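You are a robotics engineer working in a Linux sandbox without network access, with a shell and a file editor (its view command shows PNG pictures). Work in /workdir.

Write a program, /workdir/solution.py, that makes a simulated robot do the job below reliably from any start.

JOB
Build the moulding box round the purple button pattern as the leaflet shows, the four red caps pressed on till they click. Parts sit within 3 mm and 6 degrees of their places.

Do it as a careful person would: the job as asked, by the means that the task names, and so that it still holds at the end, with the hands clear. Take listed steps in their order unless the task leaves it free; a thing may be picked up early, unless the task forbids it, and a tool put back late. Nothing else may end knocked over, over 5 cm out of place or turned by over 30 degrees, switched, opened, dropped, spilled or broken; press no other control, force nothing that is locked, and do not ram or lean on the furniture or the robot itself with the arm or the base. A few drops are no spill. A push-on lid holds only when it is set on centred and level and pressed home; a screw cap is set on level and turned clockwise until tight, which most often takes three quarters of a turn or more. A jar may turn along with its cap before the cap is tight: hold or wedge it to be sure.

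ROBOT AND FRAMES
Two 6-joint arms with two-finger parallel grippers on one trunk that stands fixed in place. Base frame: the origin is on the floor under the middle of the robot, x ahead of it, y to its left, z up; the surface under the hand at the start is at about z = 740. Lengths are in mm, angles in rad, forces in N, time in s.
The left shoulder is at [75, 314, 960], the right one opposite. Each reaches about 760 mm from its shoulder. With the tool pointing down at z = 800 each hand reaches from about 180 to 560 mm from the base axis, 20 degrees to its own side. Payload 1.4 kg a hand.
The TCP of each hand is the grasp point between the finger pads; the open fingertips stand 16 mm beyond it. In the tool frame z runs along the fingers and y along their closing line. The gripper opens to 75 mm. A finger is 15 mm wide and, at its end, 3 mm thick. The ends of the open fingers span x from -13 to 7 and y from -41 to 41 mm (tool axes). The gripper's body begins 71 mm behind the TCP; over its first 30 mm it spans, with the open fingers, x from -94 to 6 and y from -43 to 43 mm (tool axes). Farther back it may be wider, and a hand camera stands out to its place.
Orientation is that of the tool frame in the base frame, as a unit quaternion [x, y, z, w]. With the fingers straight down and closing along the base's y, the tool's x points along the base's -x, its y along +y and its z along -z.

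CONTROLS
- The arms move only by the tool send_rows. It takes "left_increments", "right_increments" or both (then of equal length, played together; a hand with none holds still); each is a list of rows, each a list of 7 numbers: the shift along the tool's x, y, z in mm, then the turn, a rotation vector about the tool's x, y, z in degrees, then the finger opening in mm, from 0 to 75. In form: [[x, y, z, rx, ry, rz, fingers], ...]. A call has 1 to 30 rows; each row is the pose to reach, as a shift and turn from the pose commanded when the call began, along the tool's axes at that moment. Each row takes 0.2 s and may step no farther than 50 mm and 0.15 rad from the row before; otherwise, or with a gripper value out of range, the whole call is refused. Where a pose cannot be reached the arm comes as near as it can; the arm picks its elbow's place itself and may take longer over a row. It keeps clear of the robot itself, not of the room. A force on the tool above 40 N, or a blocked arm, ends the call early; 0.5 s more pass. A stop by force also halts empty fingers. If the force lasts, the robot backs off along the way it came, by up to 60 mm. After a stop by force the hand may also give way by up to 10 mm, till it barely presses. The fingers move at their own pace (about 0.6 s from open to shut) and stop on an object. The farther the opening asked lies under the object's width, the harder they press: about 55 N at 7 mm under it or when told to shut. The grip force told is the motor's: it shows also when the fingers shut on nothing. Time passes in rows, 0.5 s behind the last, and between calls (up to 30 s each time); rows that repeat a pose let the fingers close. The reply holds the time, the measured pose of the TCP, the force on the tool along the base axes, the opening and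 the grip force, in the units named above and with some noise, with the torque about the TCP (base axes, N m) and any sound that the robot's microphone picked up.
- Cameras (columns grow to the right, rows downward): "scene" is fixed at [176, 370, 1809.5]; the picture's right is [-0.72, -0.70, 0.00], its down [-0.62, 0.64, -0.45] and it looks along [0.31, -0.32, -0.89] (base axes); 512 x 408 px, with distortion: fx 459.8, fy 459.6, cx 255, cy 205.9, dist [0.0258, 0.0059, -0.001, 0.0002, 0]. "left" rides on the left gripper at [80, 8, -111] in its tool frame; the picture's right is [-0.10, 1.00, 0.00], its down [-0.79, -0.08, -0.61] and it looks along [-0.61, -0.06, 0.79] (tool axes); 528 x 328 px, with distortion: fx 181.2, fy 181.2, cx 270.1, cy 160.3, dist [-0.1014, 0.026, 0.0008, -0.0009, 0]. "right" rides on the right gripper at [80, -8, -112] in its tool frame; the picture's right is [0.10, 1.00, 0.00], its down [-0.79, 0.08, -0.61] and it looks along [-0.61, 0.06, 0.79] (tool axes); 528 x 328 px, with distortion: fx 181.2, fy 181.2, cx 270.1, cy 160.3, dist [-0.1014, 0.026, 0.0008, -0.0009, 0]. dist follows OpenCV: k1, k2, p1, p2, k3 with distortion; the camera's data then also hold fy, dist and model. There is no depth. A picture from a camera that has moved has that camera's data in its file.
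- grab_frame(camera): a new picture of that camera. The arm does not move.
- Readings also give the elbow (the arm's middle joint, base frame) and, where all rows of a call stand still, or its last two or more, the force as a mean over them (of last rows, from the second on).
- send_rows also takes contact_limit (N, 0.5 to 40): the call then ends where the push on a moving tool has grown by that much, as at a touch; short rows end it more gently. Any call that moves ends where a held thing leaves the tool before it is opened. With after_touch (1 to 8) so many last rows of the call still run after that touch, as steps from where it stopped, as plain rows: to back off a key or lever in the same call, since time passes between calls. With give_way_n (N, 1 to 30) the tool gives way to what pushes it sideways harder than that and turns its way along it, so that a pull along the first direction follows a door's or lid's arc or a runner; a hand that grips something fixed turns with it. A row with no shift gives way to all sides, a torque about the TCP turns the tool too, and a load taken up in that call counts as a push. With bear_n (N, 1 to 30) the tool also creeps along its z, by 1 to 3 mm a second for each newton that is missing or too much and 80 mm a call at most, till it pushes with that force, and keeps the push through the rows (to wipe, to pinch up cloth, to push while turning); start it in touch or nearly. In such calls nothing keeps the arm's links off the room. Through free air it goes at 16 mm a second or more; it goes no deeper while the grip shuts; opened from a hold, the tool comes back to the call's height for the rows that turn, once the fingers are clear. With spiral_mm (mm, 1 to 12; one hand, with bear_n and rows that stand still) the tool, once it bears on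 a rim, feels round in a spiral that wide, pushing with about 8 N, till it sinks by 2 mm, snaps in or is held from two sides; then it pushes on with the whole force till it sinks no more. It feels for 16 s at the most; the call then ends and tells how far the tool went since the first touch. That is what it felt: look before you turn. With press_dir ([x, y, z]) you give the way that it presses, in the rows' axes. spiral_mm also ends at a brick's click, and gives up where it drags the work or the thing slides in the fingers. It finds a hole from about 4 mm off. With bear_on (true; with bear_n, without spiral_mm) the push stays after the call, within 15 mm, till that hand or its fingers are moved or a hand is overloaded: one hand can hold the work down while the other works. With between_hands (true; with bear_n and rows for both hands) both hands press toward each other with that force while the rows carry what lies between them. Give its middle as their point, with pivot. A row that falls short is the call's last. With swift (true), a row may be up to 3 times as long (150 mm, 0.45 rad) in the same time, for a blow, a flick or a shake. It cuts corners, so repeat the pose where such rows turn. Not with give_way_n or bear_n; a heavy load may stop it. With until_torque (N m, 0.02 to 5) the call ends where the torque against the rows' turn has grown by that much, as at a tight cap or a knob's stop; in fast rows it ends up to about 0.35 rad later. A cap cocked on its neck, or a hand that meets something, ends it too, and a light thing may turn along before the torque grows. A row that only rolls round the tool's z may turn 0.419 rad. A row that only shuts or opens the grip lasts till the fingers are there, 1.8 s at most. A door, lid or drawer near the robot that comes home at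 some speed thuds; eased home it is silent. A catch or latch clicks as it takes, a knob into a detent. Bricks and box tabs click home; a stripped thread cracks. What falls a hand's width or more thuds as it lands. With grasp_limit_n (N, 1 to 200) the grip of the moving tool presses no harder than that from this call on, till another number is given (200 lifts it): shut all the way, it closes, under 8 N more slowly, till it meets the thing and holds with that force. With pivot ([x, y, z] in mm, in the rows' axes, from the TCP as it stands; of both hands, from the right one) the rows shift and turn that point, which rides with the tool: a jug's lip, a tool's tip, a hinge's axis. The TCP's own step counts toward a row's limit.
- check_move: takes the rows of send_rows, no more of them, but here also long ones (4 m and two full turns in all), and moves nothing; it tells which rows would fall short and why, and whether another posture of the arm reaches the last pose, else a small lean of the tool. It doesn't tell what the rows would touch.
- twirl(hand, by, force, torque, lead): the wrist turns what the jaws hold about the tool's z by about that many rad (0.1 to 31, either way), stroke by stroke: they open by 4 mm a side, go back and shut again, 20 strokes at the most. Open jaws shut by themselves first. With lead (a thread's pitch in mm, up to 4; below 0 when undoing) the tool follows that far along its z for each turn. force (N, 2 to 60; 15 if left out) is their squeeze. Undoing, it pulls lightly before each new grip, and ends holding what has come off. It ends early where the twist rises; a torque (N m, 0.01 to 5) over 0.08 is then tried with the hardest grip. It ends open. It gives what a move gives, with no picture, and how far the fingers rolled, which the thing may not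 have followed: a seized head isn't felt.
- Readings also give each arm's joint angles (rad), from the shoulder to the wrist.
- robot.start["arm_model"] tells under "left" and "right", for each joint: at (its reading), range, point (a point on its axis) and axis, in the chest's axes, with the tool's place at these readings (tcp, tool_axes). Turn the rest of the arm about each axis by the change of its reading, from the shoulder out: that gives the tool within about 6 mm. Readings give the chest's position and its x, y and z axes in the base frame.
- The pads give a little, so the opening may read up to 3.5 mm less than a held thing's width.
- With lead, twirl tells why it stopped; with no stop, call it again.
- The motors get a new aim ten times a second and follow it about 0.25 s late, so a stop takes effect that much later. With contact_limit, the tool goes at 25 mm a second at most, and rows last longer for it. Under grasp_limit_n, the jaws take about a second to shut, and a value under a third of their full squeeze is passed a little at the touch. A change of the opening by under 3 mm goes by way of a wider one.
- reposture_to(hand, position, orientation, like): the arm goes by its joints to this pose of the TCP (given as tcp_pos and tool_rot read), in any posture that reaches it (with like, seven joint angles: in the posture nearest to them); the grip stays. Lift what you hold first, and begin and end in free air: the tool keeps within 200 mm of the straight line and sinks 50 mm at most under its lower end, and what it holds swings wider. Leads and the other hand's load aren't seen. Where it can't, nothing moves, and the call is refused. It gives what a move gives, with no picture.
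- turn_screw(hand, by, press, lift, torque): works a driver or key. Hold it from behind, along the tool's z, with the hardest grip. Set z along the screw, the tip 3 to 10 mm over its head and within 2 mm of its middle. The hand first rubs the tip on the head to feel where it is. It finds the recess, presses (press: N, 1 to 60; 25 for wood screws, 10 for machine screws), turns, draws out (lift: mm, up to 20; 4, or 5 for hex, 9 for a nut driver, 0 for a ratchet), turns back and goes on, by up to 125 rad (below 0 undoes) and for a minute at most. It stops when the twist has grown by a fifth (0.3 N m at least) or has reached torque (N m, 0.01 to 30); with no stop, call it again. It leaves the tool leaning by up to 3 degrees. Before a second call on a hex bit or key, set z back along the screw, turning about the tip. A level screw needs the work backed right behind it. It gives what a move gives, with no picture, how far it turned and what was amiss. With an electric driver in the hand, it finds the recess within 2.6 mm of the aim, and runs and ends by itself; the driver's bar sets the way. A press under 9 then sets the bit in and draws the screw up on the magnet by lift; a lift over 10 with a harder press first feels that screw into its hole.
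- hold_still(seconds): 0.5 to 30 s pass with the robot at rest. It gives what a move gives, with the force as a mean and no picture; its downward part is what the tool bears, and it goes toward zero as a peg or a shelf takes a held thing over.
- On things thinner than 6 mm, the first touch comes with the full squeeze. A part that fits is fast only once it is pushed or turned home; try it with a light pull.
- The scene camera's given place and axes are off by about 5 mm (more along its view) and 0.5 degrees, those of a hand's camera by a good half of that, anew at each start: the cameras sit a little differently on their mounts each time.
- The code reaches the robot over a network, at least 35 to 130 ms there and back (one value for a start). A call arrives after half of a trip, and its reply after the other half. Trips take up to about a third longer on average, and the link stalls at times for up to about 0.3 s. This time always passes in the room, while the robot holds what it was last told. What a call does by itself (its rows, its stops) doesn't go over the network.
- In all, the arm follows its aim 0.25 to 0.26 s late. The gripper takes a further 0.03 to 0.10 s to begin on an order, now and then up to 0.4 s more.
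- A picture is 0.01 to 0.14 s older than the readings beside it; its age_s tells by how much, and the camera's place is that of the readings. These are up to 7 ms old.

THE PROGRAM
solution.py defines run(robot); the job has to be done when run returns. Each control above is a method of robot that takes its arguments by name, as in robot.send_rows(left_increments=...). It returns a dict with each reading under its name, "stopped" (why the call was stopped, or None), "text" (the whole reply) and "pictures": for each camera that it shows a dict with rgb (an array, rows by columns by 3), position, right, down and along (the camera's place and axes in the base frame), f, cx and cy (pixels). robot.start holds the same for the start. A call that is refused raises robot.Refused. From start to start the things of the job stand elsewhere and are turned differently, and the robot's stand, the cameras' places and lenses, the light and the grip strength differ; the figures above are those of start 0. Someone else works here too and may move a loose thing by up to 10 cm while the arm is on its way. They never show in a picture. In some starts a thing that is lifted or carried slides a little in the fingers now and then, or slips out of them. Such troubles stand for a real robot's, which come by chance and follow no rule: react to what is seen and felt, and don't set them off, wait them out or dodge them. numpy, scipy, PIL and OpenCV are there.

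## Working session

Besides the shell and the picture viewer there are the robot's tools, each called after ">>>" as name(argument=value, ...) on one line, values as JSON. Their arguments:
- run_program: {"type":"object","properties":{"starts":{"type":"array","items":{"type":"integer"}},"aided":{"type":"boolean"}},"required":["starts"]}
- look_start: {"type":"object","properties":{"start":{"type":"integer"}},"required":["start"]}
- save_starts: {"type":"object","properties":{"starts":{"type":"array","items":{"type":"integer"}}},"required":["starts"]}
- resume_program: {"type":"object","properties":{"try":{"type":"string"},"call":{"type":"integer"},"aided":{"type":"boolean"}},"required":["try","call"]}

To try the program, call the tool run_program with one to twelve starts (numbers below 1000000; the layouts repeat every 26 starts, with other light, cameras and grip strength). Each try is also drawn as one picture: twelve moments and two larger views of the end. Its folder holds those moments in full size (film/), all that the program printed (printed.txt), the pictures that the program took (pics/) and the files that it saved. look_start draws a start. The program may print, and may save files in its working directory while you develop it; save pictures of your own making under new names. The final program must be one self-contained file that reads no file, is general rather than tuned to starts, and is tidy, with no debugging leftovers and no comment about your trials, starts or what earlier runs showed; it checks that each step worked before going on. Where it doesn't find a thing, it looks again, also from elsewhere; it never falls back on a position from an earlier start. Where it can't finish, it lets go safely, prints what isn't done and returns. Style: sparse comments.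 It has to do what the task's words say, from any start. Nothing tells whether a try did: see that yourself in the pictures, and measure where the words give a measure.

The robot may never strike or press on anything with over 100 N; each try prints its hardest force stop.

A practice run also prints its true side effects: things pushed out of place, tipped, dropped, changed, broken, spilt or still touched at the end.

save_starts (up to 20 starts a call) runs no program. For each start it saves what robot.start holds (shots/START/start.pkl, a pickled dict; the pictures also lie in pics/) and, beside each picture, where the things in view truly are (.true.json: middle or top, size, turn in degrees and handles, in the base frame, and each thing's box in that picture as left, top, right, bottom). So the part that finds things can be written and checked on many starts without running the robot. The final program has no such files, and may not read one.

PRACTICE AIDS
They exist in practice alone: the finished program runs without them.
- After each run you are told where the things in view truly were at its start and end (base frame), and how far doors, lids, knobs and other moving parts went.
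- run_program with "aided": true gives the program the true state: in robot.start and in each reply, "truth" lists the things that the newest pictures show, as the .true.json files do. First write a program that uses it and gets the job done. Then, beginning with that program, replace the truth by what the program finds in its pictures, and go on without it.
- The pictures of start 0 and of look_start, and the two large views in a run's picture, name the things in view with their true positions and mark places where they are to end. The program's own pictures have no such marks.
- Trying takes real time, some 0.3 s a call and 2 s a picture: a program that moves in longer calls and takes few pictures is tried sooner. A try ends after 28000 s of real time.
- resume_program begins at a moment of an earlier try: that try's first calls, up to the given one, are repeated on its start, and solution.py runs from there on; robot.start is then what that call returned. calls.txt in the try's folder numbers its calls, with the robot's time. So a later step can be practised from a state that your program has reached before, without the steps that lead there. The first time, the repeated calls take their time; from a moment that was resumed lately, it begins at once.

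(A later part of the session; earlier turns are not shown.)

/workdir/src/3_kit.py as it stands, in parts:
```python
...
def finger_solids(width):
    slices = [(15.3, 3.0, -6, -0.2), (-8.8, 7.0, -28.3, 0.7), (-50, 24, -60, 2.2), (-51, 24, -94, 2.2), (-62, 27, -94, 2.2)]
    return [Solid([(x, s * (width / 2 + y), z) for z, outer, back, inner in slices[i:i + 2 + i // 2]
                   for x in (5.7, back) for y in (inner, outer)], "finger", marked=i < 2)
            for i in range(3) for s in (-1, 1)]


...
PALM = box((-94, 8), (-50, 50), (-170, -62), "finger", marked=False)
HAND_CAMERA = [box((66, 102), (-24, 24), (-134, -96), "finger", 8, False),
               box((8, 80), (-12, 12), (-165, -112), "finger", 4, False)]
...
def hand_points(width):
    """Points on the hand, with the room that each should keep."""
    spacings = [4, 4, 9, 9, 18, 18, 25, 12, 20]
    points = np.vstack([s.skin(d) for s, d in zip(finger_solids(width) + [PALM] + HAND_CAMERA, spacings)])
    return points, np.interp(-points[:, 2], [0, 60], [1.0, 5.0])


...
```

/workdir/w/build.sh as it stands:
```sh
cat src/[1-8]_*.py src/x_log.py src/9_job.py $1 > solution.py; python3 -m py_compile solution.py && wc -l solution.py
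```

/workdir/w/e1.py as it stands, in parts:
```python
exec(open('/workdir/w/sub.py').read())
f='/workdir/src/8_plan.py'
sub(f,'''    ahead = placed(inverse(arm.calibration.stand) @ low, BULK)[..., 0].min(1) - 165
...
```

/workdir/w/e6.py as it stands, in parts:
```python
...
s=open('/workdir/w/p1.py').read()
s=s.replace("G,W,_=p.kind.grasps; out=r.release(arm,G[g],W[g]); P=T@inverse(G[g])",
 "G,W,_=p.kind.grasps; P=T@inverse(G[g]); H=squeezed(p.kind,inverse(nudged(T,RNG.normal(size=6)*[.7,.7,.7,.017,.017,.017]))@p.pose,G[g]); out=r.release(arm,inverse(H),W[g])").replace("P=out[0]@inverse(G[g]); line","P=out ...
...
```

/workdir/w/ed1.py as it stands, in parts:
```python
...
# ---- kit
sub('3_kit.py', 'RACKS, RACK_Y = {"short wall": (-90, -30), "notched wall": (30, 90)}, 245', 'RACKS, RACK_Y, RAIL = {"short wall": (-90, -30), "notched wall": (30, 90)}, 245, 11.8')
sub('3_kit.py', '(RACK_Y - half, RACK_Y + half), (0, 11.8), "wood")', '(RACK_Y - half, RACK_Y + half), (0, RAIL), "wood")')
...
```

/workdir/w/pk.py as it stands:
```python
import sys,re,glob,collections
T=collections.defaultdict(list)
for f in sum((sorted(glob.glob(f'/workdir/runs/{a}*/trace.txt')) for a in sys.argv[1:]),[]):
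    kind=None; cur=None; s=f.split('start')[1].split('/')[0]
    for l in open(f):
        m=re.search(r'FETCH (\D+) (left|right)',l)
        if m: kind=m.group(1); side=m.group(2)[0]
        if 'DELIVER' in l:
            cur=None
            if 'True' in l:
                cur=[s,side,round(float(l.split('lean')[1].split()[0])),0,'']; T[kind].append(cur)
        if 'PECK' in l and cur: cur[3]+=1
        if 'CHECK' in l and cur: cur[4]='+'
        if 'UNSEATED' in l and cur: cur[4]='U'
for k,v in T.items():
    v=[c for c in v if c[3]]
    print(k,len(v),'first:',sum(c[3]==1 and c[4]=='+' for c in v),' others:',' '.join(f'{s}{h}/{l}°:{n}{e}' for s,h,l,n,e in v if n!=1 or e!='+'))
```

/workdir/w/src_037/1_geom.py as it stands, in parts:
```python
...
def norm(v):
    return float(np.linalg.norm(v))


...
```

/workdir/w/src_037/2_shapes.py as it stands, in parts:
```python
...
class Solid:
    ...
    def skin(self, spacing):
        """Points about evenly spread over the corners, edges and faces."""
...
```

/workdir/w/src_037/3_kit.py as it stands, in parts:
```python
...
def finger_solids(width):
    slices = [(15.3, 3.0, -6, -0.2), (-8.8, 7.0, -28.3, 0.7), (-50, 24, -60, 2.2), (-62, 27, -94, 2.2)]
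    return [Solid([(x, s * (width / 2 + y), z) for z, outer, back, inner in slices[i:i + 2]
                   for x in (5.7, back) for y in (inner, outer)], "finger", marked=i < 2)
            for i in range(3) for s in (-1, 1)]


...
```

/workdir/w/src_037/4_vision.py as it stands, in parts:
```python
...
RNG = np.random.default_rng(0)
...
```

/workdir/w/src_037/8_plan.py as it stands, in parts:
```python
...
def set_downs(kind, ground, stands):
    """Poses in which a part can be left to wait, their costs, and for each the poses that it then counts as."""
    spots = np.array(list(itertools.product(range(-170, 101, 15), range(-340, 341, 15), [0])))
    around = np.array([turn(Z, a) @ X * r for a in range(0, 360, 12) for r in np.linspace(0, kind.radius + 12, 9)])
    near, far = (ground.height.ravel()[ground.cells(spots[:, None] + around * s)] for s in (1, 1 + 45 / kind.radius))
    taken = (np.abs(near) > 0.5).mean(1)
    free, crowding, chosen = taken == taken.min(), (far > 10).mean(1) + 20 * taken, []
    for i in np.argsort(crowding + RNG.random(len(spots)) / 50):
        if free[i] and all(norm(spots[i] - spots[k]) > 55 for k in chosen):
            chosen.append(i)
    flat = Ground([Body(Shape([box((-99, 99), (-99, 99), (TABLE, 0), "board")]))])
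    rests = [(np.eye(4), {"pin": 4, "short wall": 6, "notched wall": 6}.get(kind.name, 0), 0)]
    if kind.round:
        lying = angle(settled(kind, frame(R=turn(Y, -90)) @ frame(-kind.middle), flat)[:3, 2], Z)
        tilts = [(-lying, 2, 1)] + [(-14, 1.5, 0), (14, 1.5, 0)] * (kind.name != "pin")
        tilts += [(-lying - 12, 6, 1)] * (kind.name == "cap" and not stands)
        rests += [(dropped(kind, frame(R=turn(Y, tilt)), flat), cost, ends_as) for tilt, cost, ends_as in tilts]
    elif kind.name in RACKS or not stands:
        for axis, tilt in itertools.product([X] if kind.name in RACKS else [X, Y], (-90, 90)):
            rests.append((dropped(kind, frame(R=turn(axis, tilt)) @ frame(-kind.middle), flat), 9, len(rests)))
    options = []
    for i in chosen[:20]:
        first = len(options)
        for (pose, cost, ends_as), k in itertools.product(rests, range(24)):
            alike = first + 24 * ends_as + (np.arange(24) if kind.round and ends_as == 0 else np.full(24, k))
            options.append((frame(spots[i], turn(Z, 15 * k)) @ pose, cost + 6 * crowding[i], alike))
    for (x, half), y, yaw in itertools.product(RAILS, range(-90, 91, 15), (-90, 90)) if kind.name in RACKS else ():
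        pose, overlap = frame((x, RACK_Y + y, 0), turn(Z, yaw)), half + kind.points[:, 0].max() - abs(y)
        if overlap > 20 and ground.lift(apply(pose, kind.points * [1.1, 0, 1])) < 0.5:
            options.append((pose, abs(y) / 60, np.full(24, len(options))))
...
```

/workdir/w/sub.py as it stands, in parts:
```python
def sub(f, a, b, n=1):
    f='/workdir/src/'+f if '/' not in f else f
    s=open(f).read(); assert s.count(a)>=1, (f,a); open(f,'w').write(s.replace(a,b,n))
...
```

View /workdir/w/a.png

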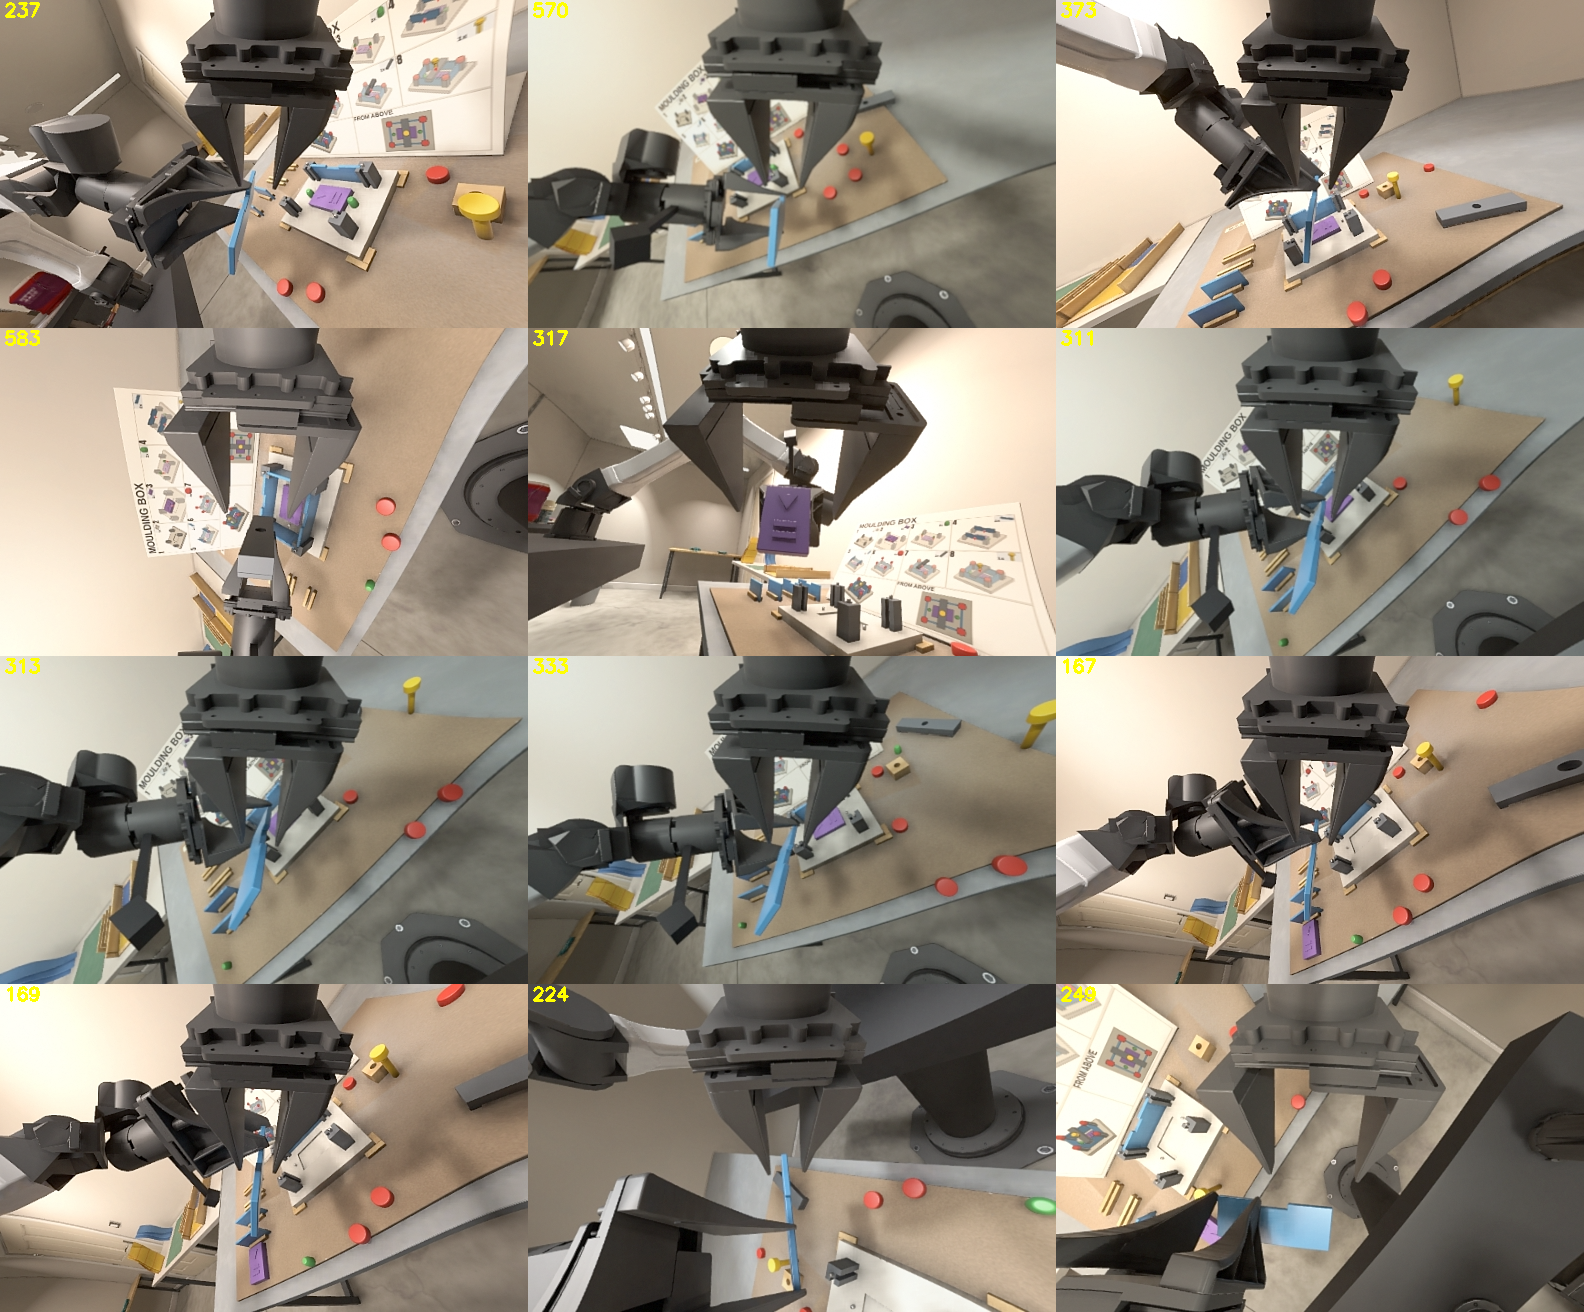

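```bash
cd /workdir; export OMP_NUM_THREADS=1; cat > w/ed.py <<'E'
exec(open('/workdir/w/sub.py').read())
sub('3_kit.py','''(-50, 24, -60, 2.2), (-51, 24, -94, 2.2), (-62, 27, -94, 2.2)]''','''(-50, 24, -60, 2.2), (-62, 27, -94, 2.2)]''')
sub('3_kit.py','''in slices[i:i + 2 + i // 2]''','''in slices[i:i + 2]''')
sub('3_kit.py','''    spacings = [4, 4, 9, 9, 18, 18, 25, 12, 20]
    points = np.vstack([s.skin(d) for s, d in zip(finger_solids(width) + [PALM] + HAND_CAMERA, spacings)])
''','''    spacings = [4, 4, 9, 9, 18, 18, 25, 12, 20]
    heels = [(x, s * (width / 2 + y), 0.42 * x - 14.5) for x in range(-94, -54, 6) for y in (1, 8, 15, 22) for s in (-1, 1)]
    points = np.vstack([s.skin(d) for s, d in zip(finger_solids(width) + [PALM] + HAND_CAMERA, spacings)] + [heels])
''')
sub('8_plan.py','''    for i in np.argsort(crowding + RNG.random(len(spots)) / 50):
        if free[i] and all(norm(spots[i] - spots[k]) > 55 for k in chosen):
            chosen.append(i)
''','''    for spacing, i in itertools.product((55, 20), np.argsort(crowding + RNG.random(len(spots)) / 50)):
        if free[i] and len(chosen) < 20 and all(norm(spots[i] - spots[k]) > spacing for k in chosen):
            chosen.append(i)
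''')
sub('8_plan.py','chosen[:20]','chosen')
E
python3 w/ed.py; cat > w/cmp.py <<'E'
import re
def load(f):
    D={}
    for blk in open(f).read().split('== layout ')[1:]:
        L=blk.split('\n'); D[L[0].split()[0]]=[l for l in L[1:] if l and not l.startswith('cpu') and not re.match(r'(notched|short) wall +\[[0-7]\.',l)]
    return D
A,B=load('w/o1.txt'),load('w/o2.txt')
for k in B:
    f=lambda L:[(l[:12].strip(),re.findall(r'\[([\d.]+)\] (\w+)',l)[:1] or l[13:30]) for l in L]
    if A[k] or B[k]:
        for t,D in ((k,A),('  ',B)): print(t,' '.join(f"{a}:{b[0][1]}{b[0][0]}" if isinstance(b,list) else f"{a}:{b}" for a,b in f(D[k])))
E
(python3 w/p1.py $(seq 0 25) > w/o2.txt 2>&1); python3 w/cmp.py; grep cpu w/o2.txt | tr '\n' ' '
```

```text
0 pattern:pattern11.0 :pattern3.1 cone:cone9.1
   pattern:pattern14.0 :pattern3.1 cone:cone9.1
1 pattern:pattern10.0 cone:cone10.2 bridge:bridge7.9
   pattern:pattern10.0 cone:cone10.2 bridge:bridge7.9
2 pattern:pattern8.8 :pattern2.5
   pattern:pattern8.5 :pattern2.2
4 pattern:pattern6.5 cone:notched3.5 :cone7.9
   pattern:pattern6.5 cone:notched3.5 :cone7.9
6 pattern:pattern10.0 cone:cone10.2 bridge:bridge7.5
   pattern:pattern10.0 cone:cone10.2 cap:cap6.3 bridge:bridge7.5
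7 cone:cone21.0 :cone7.0
   cone:cone21.8 :cone7.8
8 bridge:bridge7.3
   bridge:bridge7.3
9 bridge:bridge6.8
   bridge:bridge6.8
12 bridge:bridge13.0 pin:pin6.7
   bridge:bridge13.0 pin:pin6.9
18 pattern:pattern21.5 :pattern17.4 :pattern14.3 cone:cone11.4 :cone4.9 notched wall:notched22.1 short wall:short8.7 cap:cap6.1 bridge:bridge9.0
   pattern:pattern28.7 :pattern20.7 :pattern16.8 cone:cone11.4 :cone4.9 notched wall:notched22.1 short wall:short8.7 cap:cap6.1 bridge:bridge9.0
19 cone:cone8.7 bridge:bridge8.2
   pattern:pattern6.3 cone:cone8.7 bridge:bridge8.2
22 cone:cone8.7 cone:cone17.7 bridge:bridge7.7
   cone:cone8.7 cone:cap0.6 :cone16.4 bridge:bridge7.7
23 cone:cone13.7 :cone3.2
   cone:cone13.7 :cone3.2
24 pattern:pattern6.5
   pattern:pattern6.5
25 pattern:pattern6.4 bridge:bridge10.9
   pattern:pattern6.4 bridge:bridge10.9
cpu 22 cpu 18 cpu 19 cpu 18 cpu 17 cpu 17 cpu 19 cpu 20 cpu 17 cpu 16 cpu 17 cpu 19 cpu 17 cpu 18 cpu 16 cpu 19 cpu 16 cpu 16 cpu 25 cpu 13 cpu 17 cpu 16 cpu 21 cpu 20 cpu 18 cpu 16 
```

```bash
cd /workdir; sh w/build.sh; df -h /workdir | tail -1
```

```text
2587 solution.py
/dev/vda        252G   16G   67G  19% /
```

>>> run_program(starts=[178,182,226,209,188,201,203,193,189,194], aided=true)

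```text
start 178: the program ran to its end; ended at 884 s after 637 calls; force stops 0; side effects: none; picture: runs/039_start178/film.png
truly, at the start (base frame, mm): purple button pattern middle [414.0, 273.0, 758.0], turned -8.0 degrees; green locating cone middle [622.0, 375.0, 759.0], turned 22.0 degrees; notched mould wall middle [595.0, 375.0, 773.0], turned -90.0 degrees; short mould wall middle [475.0, 375.0, 773.0], turned -90.0 degrees; green locating cone middle [425.0, -287.0, 748.0], turned 166.0 degrees; notched mould wall middle [655.0, 375.0, 773.0], turned -90.0 degrees; short mould wall middle [535.0, 375.0, 773.0], turned -90.0 degrees; grey sprue bridge middle [564.0, -68.0, 759.0], turned 163.0 degrees; yellow sprue pin middle [376.0, -194.0, 784.0], turned 76.0 degrees; red post cap middle [463.0, -95.0, 756.0], turned -95.0 degrees; red post cap middle [670.0, -207.0, 756.0], turned -110.0 degrees; red post cap middle [416.0, -2.0, 756.0], turned 155.0 degrees; red post cap middle [456.0, -195.0, 756.0], turned -136.0 degrees; slotted mould base middle [565.0, 130.0, 786.0], turned -90.0 degrees; mould work board middle [630.0, 130.0, 757.0], turned -90.0 degrees
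truly, at the end (base frame, mm): purple button pattern middle [566.0, 130.0, 773.0], turned -90.0 degrees; green locating cone middle [565.0, 183.0, 779.0], turned -48.0 degrees; notched mould wall middle [617.0, 130.0, 793.0], turned -90.0 degrees; short mould wall middle [566.0, 198.0, 793.0], turned -180.0 degrees; green locating cone middle [566.0, 76.0, 779.0], turned 20.0 degrees; notched mould wall middle [513.0, 130.0, 793.0], turned -90.0 degrees; short mould wall middle [566.0, 62.0, 793.0], turned -180.0 degrees; grey sprue bridge middle [565.0, 130.0, 816.0], turned 90.0 degrees; yellow sprue pin middle [565.0, 131.0, 816.0], turned 77.0 degrees; red post cap middle [617.0, 198.0, 824.0], turned -34.0 degrees; red post cap middle [513.0, 62.0, 824.0], turned -107.0 degrees; red post cap middle [617.0, 62.0, 824.0], turned 150.0 degrees; red post cap middle [513.0, 198.0, 824.0], turned -62.0 degrees
The moulding box is built.
cpu 80 calls 637

start 182: the program ran to its end; ended at 799 s after 562 calls; force stops 0; side effects: none; picture: runs/039_start182/film.png
truly, at the start (base frame, mm): purple button pattern middle [369.0, 282.0, 758.0], turned 179.0 degrees; green locating cone middle [517.0, 275.0, 759.0], turned -149.0 degrees; notched mould wall middle [545.0, 275.0, 773.0], turned -90.0 degrees; short mould wall middle [425.0, 275.0, 773.0], turned -90.0 degrees; green locating cone middle [322.0, 135.0, 759.0], turned -106.0 degrees; notched mould wall middle [605.0, 275.0, 773.0], turned -90.0 degrees; short mould wall middle [485.0, 275.0, 773.0], turned -90.0 degrees; grey sprue bridge middle [370.0, -242.0, 759.0], turned -23.0 degrees; yellow sprue pin middle [521.0, -179.0, 784.0], turned -17.0 degrees; red post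 cap middle [569.0, -320.0, 756.0], turned -137.0 degrees; red post cap middle [323.0, 30.0, 756.0], turned -59.0 degrees; red post cap middle [605.0, -122.0, 756.0], turned -31.0 degrees; red post cap middle [351.0, -27.0, 756.0], turned -139.0 degrees; slotted mould base middle [515.0, 30.0, 786.0], turned -90.0 degrees; mould work board middle [580.0, 30.0, 757.0], turned -90.0 degrees
truly, at the end (base frame, mm): purple button pattern middle [515.0, 30.0, 773.0], turned -90.0 degrees; green locating cone middle [516.0, -23.0, 779.0], turned 169.0 degrees; notched mould wall middle [567.0, 30.0, 793.0], turned -90.0 degrees; short mould wall middle [515.0, 99.0, 793.0], turned -180.0 degrees; green locating cone middle [515.0, 84.0, 779.0], turned 120.0 degrees; notched mould wall middle [463.0, 30.0, 793.0], turned -90.0 degrees; short mould wall middle [516.0, -38.0, 793.0], turned 0.0 degrees; grey sprue bridge middle [514.0, 30.0, 815.0], turned -90.0 degrees; yellow sprue pin middle [515.0, 30.0, 816.0], turned 41.0 degrees; red post cap middle [567.0, -37.0, 824.0], turned -69.0 degrees; red post cap middle [567.0, 99.0, 824.0], turned -13.0 degrees; red post cap middle [463.0, -37.0, 824.0], turned 55.0 degrees; red post cap middle [463.0, 99.0, 824.0], turned -157.0 degrees
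The moulding box is built.
cpu 63 calls 562

start 226: the program ran to its end; ended at 1022 s after 721 calls; force stops 0; side effects: none; picture: runs/039_start226/film.png
truly, at the start (base frame, mm): purple button pattern middle [452.0, 155.0, 758.0], turned 17.0 degrees; green locating cone middle [512.0, 245.0, 759.0], turned -9.0 degrees; notched mould wall middle [645.0, 175.0, 773.0], turned -90.0 degrees; short mould wall middle [525.0, 175.0, 773.0], turned -90.0 degrees; green locating cone middle [504.0, -63.0, 759.0], turned -115.0 degrees; notched mould wall middle [705.0, 175.0, 773.0], turned -90.0 degrees; short mould wall middle [585.0, 175.0, 773.0], turned -90.0 degrees; grey sprue bridge middle [703.0, -461.0, 755.0], turned 21.0 degrees; yellow sprue pin middle [492.0, -310.0, 784.0], turned 57.0 degrees; red post cap middle [551.0, -378.0, 756.0], turned 5.0 degrees; red post cap middle [537.0, -212.0, 756.0], turned -167.0 degrees; red post cap middle [702.0, -318.0, 756.0], turned -40.0 degrees; red post cap middle [409.0, -245.0, 753.0], turned 8.0 degrees
truly, at the end (base frame, mm): purple button pattern middle [615.0, -70.0, 773.0], turned -90.0 degrees; green locating cone middle [614.0, -123.0, 779.0], turned -133.0 degrees; notched mould wall middle [667.0, -70.0, 793.0], turned -90.0 degrees; short mould wall middle [615.0, -138.0, 793.0], turned -180.0 degrees; green locating cone middle [615.0, -16.0, 779.0], turned -82.0 degrees; notched mould wall middle [563.0, -70.0, 793.0], turned -90.0 degrees; short mould wall middle [615.0, -2.0, 793.0], turned 0.0 degrees; grey sprue bridge middle [615.0, -70.0, 816.0], turned 90.0 degrees; yellow sprue pin middle [615.0, -70.0, 815.0], turned -14.0 degrees; red post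 cap middle [667.0, -2.0, 824.0], turned -38.0 degrees; red post cap middle [667.0, -138.0, 824.0], turned 124.0 degrees; red post cap middle [563.0, -2.0, 824.0], turned -34.0 degrees; red post cap middle [563.0, -138.0, 824.0], turned -117.0 degrees
The moulding box is built.
cpu 78 calls 721

start 209: the program ran to its end; ended at 703 s after 539 calls; force stops 0; side effects: none; picture: runs/039_start209/film.png
truly, at the start (base frame, mm): purple button pattern middle [439.0, 219.0, 758.0], turned -3.0 degrees; green locating cone middle [487.0, -52.0, 759.0], turned -178.0 degrees; notched mould wall middle [645.0, 325.0, 773.0], turned -90.0 degrees; short mould wall middle [525.0, 325.0, 773.0], turned -90.0 degrees; green locating cone middle [460.0, -266.0, 759.0], turned 65.0 degrees; notched mould wall middle [705.0, 325.0, 773.0], turned -90.0 degrees; short mould wall middle [585.0, 325.0, 773.0], turned -90.0 degrees; grey sprue bridge middle [660.0, -293.0, 756.0], turned -115.0 degrees; yellow sprue pin middle [473.0, 115.0, 784.0], turned -47.0 degrees; red post cap middle [423.0, -137.0, 756.0], turned -174.0 degrees; red post cap middle [554.0, -78.0, 756.0], turned 75.0 degrees; red post cap middle [614.0, -186.0, 756.0], turned -90.0 degrees; red post cap middle [511.0, -279.0, 756.0], turned 93.0 degrees; slotted mould base middle [615.0, 80.0, 786.0], turned -90.0 degrees; mould work board middle [680.0, 80.0, 757.0], turned -90.0 degrees
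truly, at the end (base frame, mm): purple button pattern middle [615.0, 80.0, 773.0], turned -90.0 degrees; green locating cone middle [614.0, 133.0, 779.0], turned -153.0 degrees; notched mould wall middle [667.0, 80.0, 793.0], turned -90.0 degrees; short mould wall middle [615.0, 12.0, 793.0], turned -180.0 degrees; green locating cone middle [615.0, 26.0, 779.0], turned 3.0 degrees; notched mould wall middle [563.0, 79.0, 793.0], turned -90.0 degrees; short mould wall middle [615.0, 148.0, 793.0], turned -180.0 degrees; grey sprue bridge middle [616.0, 80.0, 815.0], turned -90.0 degrees; yellow sprue pin middle [616.0, 79.0, 815.0], turned -80.0 degrees; red post cap middle [667.0, 148.0, 824.0], turned -89.0 degrees; red post cap middle [667.0, 12.0, 824.0], turned 90.0 degrees; red post cap middle [563.0, 12.0, 824.0], turned -74.0 degrees; red post cap middle [563.0, 148.0, 824.0], turned 131.0 degrees
The moulding box is built.
cpu 65 calls 539

start 188: the program ran to its end; ended at 740 s after 519 calls; force stops 0; side effects: none; picture: runs/039_start188/film.png
truly, at the start (base frame, mm): purple button pattern middle [463.0, 287.0, 758.0], turned -3.0 degrees; green locating cone middle [439.0, 108.0, 759.0], turned 90.0 degrees; notched mould wall middle [645.0, 325.0, 773.0], turned -90.0 degrees; short mould wall middle [525.0, 325.0, 773.0], turned -90.0 degrees; green locating cone middle [542.0, -201.0, 759.0], turned 94.0 degrees; notched mould wall middle [705.0, 325.0, 773.0], turned -90.0 degrees; short mould wall middle [585.0, 325.0, 773.0], turned -90.0 degrees; grey sprue bridge middle [546.0, -288.0, 755.0], turned 152.0 degrees; yellow sprue pin middle [624.0, -224.0, 784.0], turned 173.0 degrees; red post cap middle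 [406.0, 54.0, 753.0], turned 88.0 degrees; red post cap middle [435.0, -275.0, 756.0], turned -115.0 degrees; red post cap middle [656.0, -297.0, 753.0], turned -151.0 degrees; red post cap middle [483.0, 107.0, 756.0], turned -143.0 degrees
truly, at the end (base frame, mm): purple button pattern middle [616.0, 79.0, 773.0], turned -90.0 degrees; green locating cone middle [615.0, 134.0, 779.0], turned 51.0 degrees; notched mould wall middle [667.0, 80.0, 793.0], turned -90.0 degrees; short mould wall middle [614.0, 12.0, 793.0], turned 0.0 degrees; notched mould wall middle [563.0, 80.0, 793.0], turned -90.0 degrees; short mould wall middle [615.0, 148.0, 793.0], turned 180.0 degrees; grey sprue bridge middle [616.0, 80.0, 815.0], turned 90.0 degrees; yellow sprue pin middle [616.0, 81.0, 815.0], turned 143.0 degrees; red post cap middle [667.0, 148.0, 824.0], turned -145.0 degrees; red post cap middle [563.0, 148.0, 824.0], turned 5.0 degrees; red post cap middle [563.0, 12.0, 824.0], turned -24.0 degrees; red post cap middle [667.0, 12.0, 824.0], turned -82.0 degrees
The moulding box is built.
cpu 66 calls 519

start 201: the program ran to its end; ended at 696 s after 534 calls; force stops 0; side effects: none; picture: runs/039_start201/film.png
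truly, at the start (base frame, mm): purple button pattern middle [420.0, -5.0, 758.0], turned -148.0 degrees; green locating cone middle [508.0, 303.0, 759.0], turned -106.0 degrees; notched mould wall middle [595.0, 325.0, 773.0], turned -90.0 degrees; short mould wall middle [475.0, 325.0, 773.0], turned -90.0 degrees; green locating cone middle [417.0, 301.0, 759.0], turned -164.0 degrees; notched mould wall middle [655.0, 325.0, 773.0], turned -90.0 degrees; short mould wall middle [535.0, 325.0, 773.0], turned -90.0 degrees; grey sprue bridge middle [689.0, -250.0, 757.0], turned 157.0 degrees; yellow sprue pin middle [667.0, -93.0, 784.0], turned -173.0 degrees; red post cap middle [546.0, -169.0, 756.0], turned -127.0 degrees; red post cap middle [506.0, -59.0, 756.0], turned 63.0 degrees; red post cap middle [461.0, -263.0, 756.0], turned 26.0 degrees; red post cap middle [357.0, -139.0, 753.0], turned 5.0 degrees
truly, at the end (base frame, mm): purple button pattern middle [566.0, 80.0, 773.0], turned -90.0 degrees; notched mould wall middle [617.0, 81.0, 793.0], turned -90.0 degrees; short mould wall middle [566.0, 12.0, 793.0], turned 0.0 degrees; green locating cone middle [565.0, 133.0, 779.0], turned -2.0 degrees; notched mould wall middle [513.0, 80.0, 793.0], turned -90.0 degrees; short mould wall middle [564.0, 148.0, 793.0], turned -180.0 degrees; grey sprue bridge middle [564.0, 80.0, 815.0], turned 90.0 degrees; yellow sprue pin middle [564.0, 80.0, 815.0], turned -147.0 degrees; red post cap middle [513.0, 12.0, 824.0], turned -91.0 degrees; red post cap middle [617.0, 12.0, 824.0], turned 25.0 degrees; red post cap middle [513.0, 148.0, 824.0], turned -20.0 degrees; red post cap middle [617.0, 148.0, 824.0], turned 125.0 degrees
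The moulding box is built.
cpu 60 calls 534

start 203: the program ran to its end; ended at 758 s after 537 calls; force stops 0; side effects: none; picture: runs/039_start203/film.png
truly, at the start (base frame, mm): purple button pattern middle [412.0, -203.0, 758.0], turned -78.0 degrees; green locating cone middle [383.0, 247.0, 759.0], turned -118.0 degrees; notched mould wall middle [595.0, 325.0, 773.0], turned -90.0 degrees; short mould wall middle [475.0, 325.0, 773.0], turned -90.0 degrees; green locating cone middle [565.0, 223.0, 759.0], turned -101.0 degrees; notched mould wall middle [655.0, 325.0, 773.0], turned -90.0 degrees; short mould wall middle [535.0, 325.0, 773.0], turned -90.0 degrees; grey sprue bridge middle [526.0, -283.0, 755.0], turned -173.0 degrees; yellow sprue pin middle [449.0, -280.0, 784.0], turned -69.0 degrees; red post cap middle [648.0, -192.0, 756.0], turned 147.0 degrees; red post cap middle [590.0, -299.0, 752.0], turned 21.0 degrees; red post cap middle [356.0, 173.0, 752.0], turned 71.0 degrees; red post cap middle [537.0, -132.0, 756.0], turned -76.0 degrees
truly, at the end (base frame, mm): purple button pattern middle [565.0, 80.0, 773.0], turned -89.0 degrees; notched mould wall middle [617.0, 80.0, 793.0], turned -90.0 degrees; short mould wall middle [566.0, 12.0, 793.0], turned 180.0 degrees; notched mould wall middle [513.0, 80.0, 793.0], turned -90.0 degrees; short mould wall middle [565.0, 148.0, 793.0], turned -180.0 degrees; grey sprue bridge middle [564.0, 80.0, 815.0], turned -90.0 degrees; yellow sprue pin middle [565.0, 81.0, 816.0], turned -65.0 degrees; red post cap middle [617.0, 12.0, 824.0], turned -180.0 degrees; red post cap middle [513.0, 12.0, 824.0], turned 40.0 degrees; red post cap middle [513.0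, 148.0, 824.0], turned 149.0 degrees; red post cap middle [617.0, 148.0, 824.0], turned -51.0 degrees
The moulding box is built.
cpu 64 calls 537

start 193: the program ran to its end; ended at 736 s after 575 calls; force stops 0; side effects: none; picture: runs/039_start193/film.png
truly, at the start (base frame, mm): purple button pattern middle [315.0, -20.0, 758.0], turned -90.0 degrees; green locating cone middle [253.0, -147.0, 750.0], turned -173.0 degrees; notched mould wall middle [495.0, 225.0, 773.0], turned -90.0 degrees; short mould wall middle [375.0, 225.0, 773.0], turned -90.0 degrees; green locating cone middle [456.0, -215.0, 759.0], turned -134.0 degrees; notched mould wall middle [555.0, 225.0, 773.0], turned -90.0 degrees; short mould wall middle [435.0, 225.0, 773.0], turned -90.0 degrees; grey sprue bridge middle [498.0, -339.0, 757.0], turned 6.0 degrees; yellow sprue pin middle [344.0, -384.0, 784.0], turned -14.0 degrees; red post cap middle [563.0, -188.0, 756.0], turned -64.0 degrees; red post cap middle [390.0, -369.0, 756.0], turned -171.0 degrees; red post cap middle [298.0, -158.0, 756.0], turned -75.0 degrees; red post cap middle [569.0, -329.0, 756.0], turned 80.0 degrees; slotted mould base middle [465.0, -20.0, 786.0], turned -90.0 degrees; mould work board middle [530.0, -20.0, 757.0], turned -90.0 degrees; mould leaflet middle [694.0, -20.0, 882.0], turned -90.0 degrees
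truly, at the end (base frame, mm): purple button pattern middle [465.0, -20.0, 773.0], turned -90.0 degrees; green locating cone middle [465.0, -74.0, 779.0], turned 55.0 degrees; notched mould wall middle [517.0, -20.0, 793.0], turned -90.0 degrees; short mould wall middle [466.0, -88.0, 793.0], turned 0.0 degrees; green locating cone middle [465.0, 34.0, 779.0], turned -158.0 degrees; notched mould wall middle [413.0, -20.0, 793.0], turned 90.0 degrees; short mould wall middle [465.0, 49.0, 793.0], turned -180.0 degrees; grey sprue bridge middle [464.0, -21.0, 815.0], turned 90.0 degrees; yellow sprue pin middle [464.0, -20.0, 815.0], turned 23.0 degrees; red post cap middle [413.0, -88.0, 824.0], turned 32.0 degrees; red post cap middle [517.0, -88.0, 824.0], turned 132.0 degrees; red post cap middle [517.0, 48.0, 824.0], turned -7.0 degrees; red post cap middle [413.0, 48.0, 824.0], turned 124.0 degrees
The moulding box is built.
cpu 63 calls 575

start 189: the program ran to its end; ended at 897 s after 657 calls; force stops 0; side effects: none; picture: runs/039_start189/film.png
truly, at the start (base frame, mm): purple button pattern middle [343.0, 101.0, 758.0], turned 135.0 degrees; green locating cone middle [385.0, -136.0, 759.0], turned 179.0 degrees; notched mould wall middle [545.0, 275.0, 773.0], turned -90.0 degrees; short mould wall middle [425.0, 275.0, 773.0], turned -90.0 degrees; green locating cone middle [305.0, 174.0, 751.0], turned 130.0 degrees; notched mould wall middle [605.0, 275.0, 773.0], turned -90.0 degrees; short mould wall middle [485.0, 275.0, 773.0], turned -90.0 degrees; grey sprue bridge middle [597.0, -339.0, 756.0], turned -122.0 degrees; yellow sprue pin middle [659.0, -253.0, 784.0], turned -160.0 degrees; red post cap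 middle [385.0, -214.0, 756.0], turned 165.0 degrees; red post cap middle [526.0, -122.0, 756.0], turned -142.0 degrees; red post cap middle [463.0, -349.0, 752.0], turned -161.0 degrees; red post cap middle [303.0, -104.0, 752.0], turned -44.0 degrees; slotted mould base middle [515.0, 30.0, 786.0], turned -90.0 degrees; mould work board middle [580.0, 30.0, 757.0], turned -90.0 degrees
truly, at the end (base frame, mm): purple button pattern middle [515.0, 30.0, 773.0], turned -90.0 degrees; green locating cone middle [515.0, 84.0, 779.0], turned 69.0 degrees; notched mould wall middle [567.0, 31.0, 793.0], turned -90.0 degrees; short mould wall middle [515.0, -37.0, 793.0], turned 0.0 degrees; green locating cone middle [515.0, -23.0, 779.0], turned -85.0 degrees; notched mould wall middle [463.0, 30.0, 793.0], turned -90.0 degrees; short mould wall middle [515.0, 99.0, 793.0], turned -180.0 degrees; grey sprue bridge middle [515.0, 31.0, 815.0], turned -90.0 degrees; yellow sprue pin middle [515.0, 31.0, 815.0], turned -114.0 degrees; red post cap middle [463.0, -38.0, 824.0], turned 21.0 degrees; red post cap middle [463.0, 98.0, 824.0], turned 171.0 degrees; red post cap middle [567.0, -37.0, 824.0], turned -54.0 degrees; red post cap middle [567.0, 99.0, 824.0], turned 132.0 degrees
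The moulding box is built.
cpu 71 calls 657

start 194: the program ran to its end; ended at 752 s after 560 calls; force stops 0; side effects: none; picture: runs/039_start194/film.png
truly, at the start (base frame, mm): purple button pattern middle [407.0, 87.0, 758.0], turned 61.0 degrees; green locating cone middle [453.0, -59.0, 759.0], turned -56.0 degrees; notched mould wall middle [595.0, 325.0, 773.0], turned -90.0 degrees; short mould wall middle [475.0, 325.0, 773.0], turned -90.0 degrees; green locating cone middle [480.0, -187.0, 759.0], turned -169.0 degrees; notched mould wall middle [655.0, 325.0, 773.0], turned -90.0 degrees; short mould wall middle [535.0, 325.0, 773.0], turned -90.0 degrees; grey sprue bridge middle [696.0, -244.0, 757.0], turned 7.0 degrees; yellow sprue pin middle [374.0, -144.0, 757.0], turned -75.0 degrees; red post cap middle [376.0, -59.0, 756.0], turned -70.0 degrees; red post cap middle [582.0, -324.0, 747.0], turned -51.0 degrees; red post cap middle [663.0, -74.0, 756.0], turned -104.0 degrees; red post cap middle [556.0, -226.0, 756.0], turned 72.0 degrees
truly, at the end (base frame, mm): purple button pattern middle [565.0, 81.0, 773.0], turned -90.0 degrees; green locating cone middle [565.0, 134.0, 779.0], turned -163.0 degrees; notched mould wall middle [617.0, 80.0, 793.0], turned -90.0 degrees; short mould wall middle [565.0, 12.0, 793.0], turned -180.0 degrees; green locating cone middle [565.0, 27.0, 779.0], turned -133.0 degrees; notched mould wall middle [513.0, 80.0, 793.0], turned -90.0 degrees; short mould wall middle [565.0, 149.0, 793.0], turned -180.0 degrees; grey sprue bridge middle [565.0, 80.0, 815.0], turned -90.0 degrees; yellow sprue pin middle [565.0, 81.0, 815.0], turned -43.0 degrees; red post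 cap middle [617.0, 149.0, 824.0], turned 47.0 degrees; red post cap middle [513.0, 148.0, 824.0], turned -76.0 degrees; red post cap middle [513.0, 12.0, 824.0], turned -31.0 degrees; red post cap middle [617.0, 13.0, 824.0], turned 107.0 degrees
The moulding box is built.
cpu 63 calls 560
```

```bash
cd /workdir && cp -r src w/src_039 && ls runs | tail -12 && grep -E "DROPPED|UNSEATED|SLID|NO ROUTE|gone|HANDOVER|SHOVE|unfitted|TEXT" runs/039_*/trace.txt | cut -c1-200 | head -80; wc -l src/*; cat w/final.sh
```

```text
038_start205
038_start230
039_start178
039_start182
039_start188
039_start189
039_start193
039_start194
039_start201
039_start203
039_start209
039_start226
runs/039_start178/trace.txt:[414 584s] TEXT heard: snap
runs/039_start178/trace.txt:[447 625s] TEXT heard: snap
runs/039_start178/trace.txt:[484 669s] TEXT heard: snap
runs/039_start178/trace.txt:[522 720s] TEXT heard: snap
runs/039_start182/trace.txt:[362 519s] TEXT heard: snap
runs/039_start182/trace.txt:[399 568s] TEXT heard: snap
runs/039_start182/trace.txt:[440 623s] TEXT heard: snap
runs/039_start182/trace.txt:[479 677s] TEXT heard: snap
runs/039_start188/trace.txt:[305 426s] TEXT heard: snap | stopped in row 3 (left hand): the arm was blocked; the commanded pose is now the measured one
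runs/039_start188/trace.txt:[335 465s] TEXT stopped in row 5 (left hand): the arm was blocked; the commanded pose is now the measured one
runs/039_start188/trace.txt:[337 468s] TEXT heard: snap | stopped in row 6 (left hand): the arm was blocked; the commanded pose is now the measured one
runs/039_start188/trace.txt:[394 549s] TEXT heard: snap | stopped in row 5 (right hand): the arm was blocked; the commanded pose is now the measured one
runs/039_start188/trace.txt:[414 584s]   unfitted 0.00 0
runs/039_start188/trace.txt:[418 587s]   unfitted 0.85 13
runs/039_start188/trace.txt:[433 610s] TEXT heard: snap
runs/039_start189/trace.txt:[464 633s] TEXT heard: snap
runs/039_start189/trace.txt:[498 682s] TEXT heard: snap
runs/039_start189/trace.txt:[530 720s] TEXT heard: snap
runs/039_start189/trace.txt:[569 772s] TEXT heard: snap
runs/039_start193/trace.txt:[338 444s] TEXT heard: snap
runs/039_start193/trace.txt:[369 486s] TEXT heard: snap
runs/039_start193/trace.txt:[401 523s] TEXT heard: snap
runs/039_start193/trace.txt:[426 555s] TEXT heard: snap
runs/039_start194/trace.txt:[309 425s] TEXT heard: snap
runs/039_start194/trace.txt:[339 467s] TEXT heard: snap
runs/039_start194/trace.txt:[404 539s] TEXT stopped in row 4 (right hand): the arm was blocked; the commanded pose is now the measured one
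runs/039_start194/trace.txt:[406 542s] TEXT heard: snap | stopped in row 5 (right hand): the arm was blocked; the commanded pose is now the measured one
runs/039_start194/trace.txt:[439 579s] TEXT heard: snap
runs/039_start194/trace.txt:[472 622s] SLID [ 3.46 -0.14 -2.87  6.79  2.73  1.69]
runs/039_start201/trace.txt:[326 434s] TEXT heard: snap | stopped in row 3 (left hand): the arm was blocked; the commanded pose is now the measured one
runs/039_start201/trace.txt:[364 477s] TEXT stopped in row 4 (left hand): the arm was blocked; the commanded pose is now the measured one
runs/039_start201/trace.txt:[366 480s] TEXT heard: snap | stopped in row 5 (left hand): the arm was blocked; the commanded pose is now the measured one
runs/039_start201/trace.txt:[402 532s] TEXT heard: snap | stopped in row 5 (right hand): the arm was blocked; the commanded pose is now the measured one
runs/039_start201/trace.txt:[441 572s] TEXT heard: snap
runs/039_start203/trace.txt:[315 435s] TEXT heard: snap | stopped in row 3 (left hand): the arm was blocked; the commanded pose is now the measured one
runs/039_start203/trace.txt:[327 458s] gone cap [  26.2  -379.15    2.4 ]
runs/039_start203/trace.txt:[356 497s] TEXT heard: snap
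runs/039_start203/trace.txt:[399 553s] TEXT heard: snap
runs/039_start203/trace.txt:[442 618s] TEXT heard: snap
runs/039_start209/trace.txt:[342 450s] TEXT heard: snap | stopped in row 5 (left hand): the arm was blocked; the commanded pose is now the measured one
runs/039_start209/trace.txt:[375 488s] TEXT heard: snap | stopped in row 5 (left hand): the arm was blocked; the commanded pose is now the measured one
runs/039_start209/trace.txt:[408 535s] TEXT stopped in row 5 (right hand): the arm was blocked; the commanded pose is now the measured one
runs/039_start209/trace.txt:[410 538s] TEXT stopped in row 6 (right hand): the arm was blocked; the commanded pose is now the measured one
runs/039_start209/trace.txt:[412 541s] TEXT heard: snap | stopped in row 7 (right hand): the arm was blocked; the commanded pose is now the measured one
runs/039_start209/trace.txt:[446 581s] TEXT heard: snap | stopped in row 3 (right hand): the arm was blocked; the commanded pose is now the measured one
runs/039_start226/trace.txt:[86 146s]   unfitted 0.26 881
runs/039_start226/trace.txt:[106 166s]   unfitted 0.14 882
runs/039_start226/trace.txt:[491 712s] TEXT heard: snap | stopped in row 5 (right hand): the arm was blocked; the commanded pose is now the measured one
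runs/039_start226/trace.txt:[526 756s] TEXT heard: snap | stopped in row 3 (right hand): the arm was blocked; the commanded pose is now the measured one
runs/039_start226/trace.txt:[559 794s] TEXT heard: snap
runs/039_start226/trace.txt:[587 830s] TEXT heard: snap
   199 src/1_geom.py
   173 src/2_shapes.py
   186 src/3_kit.py
   375 src/4_vision.py
   327 src/5_bench.py
   330 src/6_arm.py
   177 src/7_cell.py
   344 src/8_plan.py
   422 src/9_job.py
    54 src/x_log.py
  2587 total
cat src/[1-9]_*.py | grep -v '#dbg$' > solution.py; python3 -m py_compile solution.py && wc -l solution.py
```

```bash
cd /workdir && export OMP_NUM_THREADS=1; python3 w/pk.py 039 | tail -30; for d in runs/039_*; do echo $d; tail -n 3 $d/printed.txt | cut -c1-200; done
```

```text
pattern 10 first: 10  others: 
cone 21 first: 20  others: 189l/49°:6
notched wall 20 first: 19  others: 189l/31°:2+
short wall 20 first: 19  others: 226r/48°:3+
cap 40 first: 39  others: 194r/48°:3+
bridge 10 first: 9  others: 193r/18°:6+
pin 10 first: 10  others: 
runs/039_start178
The moulding box is built.
cpu 80 calls 637
runs/039_start182
The moulding box is built.
cpu 63 calls 562
runs/039_start188
The moulding box is built.
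cpu 66 calls 519
runs/039_start189
The moulding box is built.
cpu 71 calls 657
runs/039_start193
The moulding box is built.
cpu 63 calls 575
runs/039_start194
The moulding box is built.
cpu 63 calls 560
runs/039_start201
The moulding box is built.
cpu 60 calls 534
runs/039_start203
The moulding box is built.
cpu 64 calls 537
runs/039_start209
The moulding box is built.
cpu 65 calls 539
runs/039_start226
The moulding box is built.
cpu 78 calls 721
```

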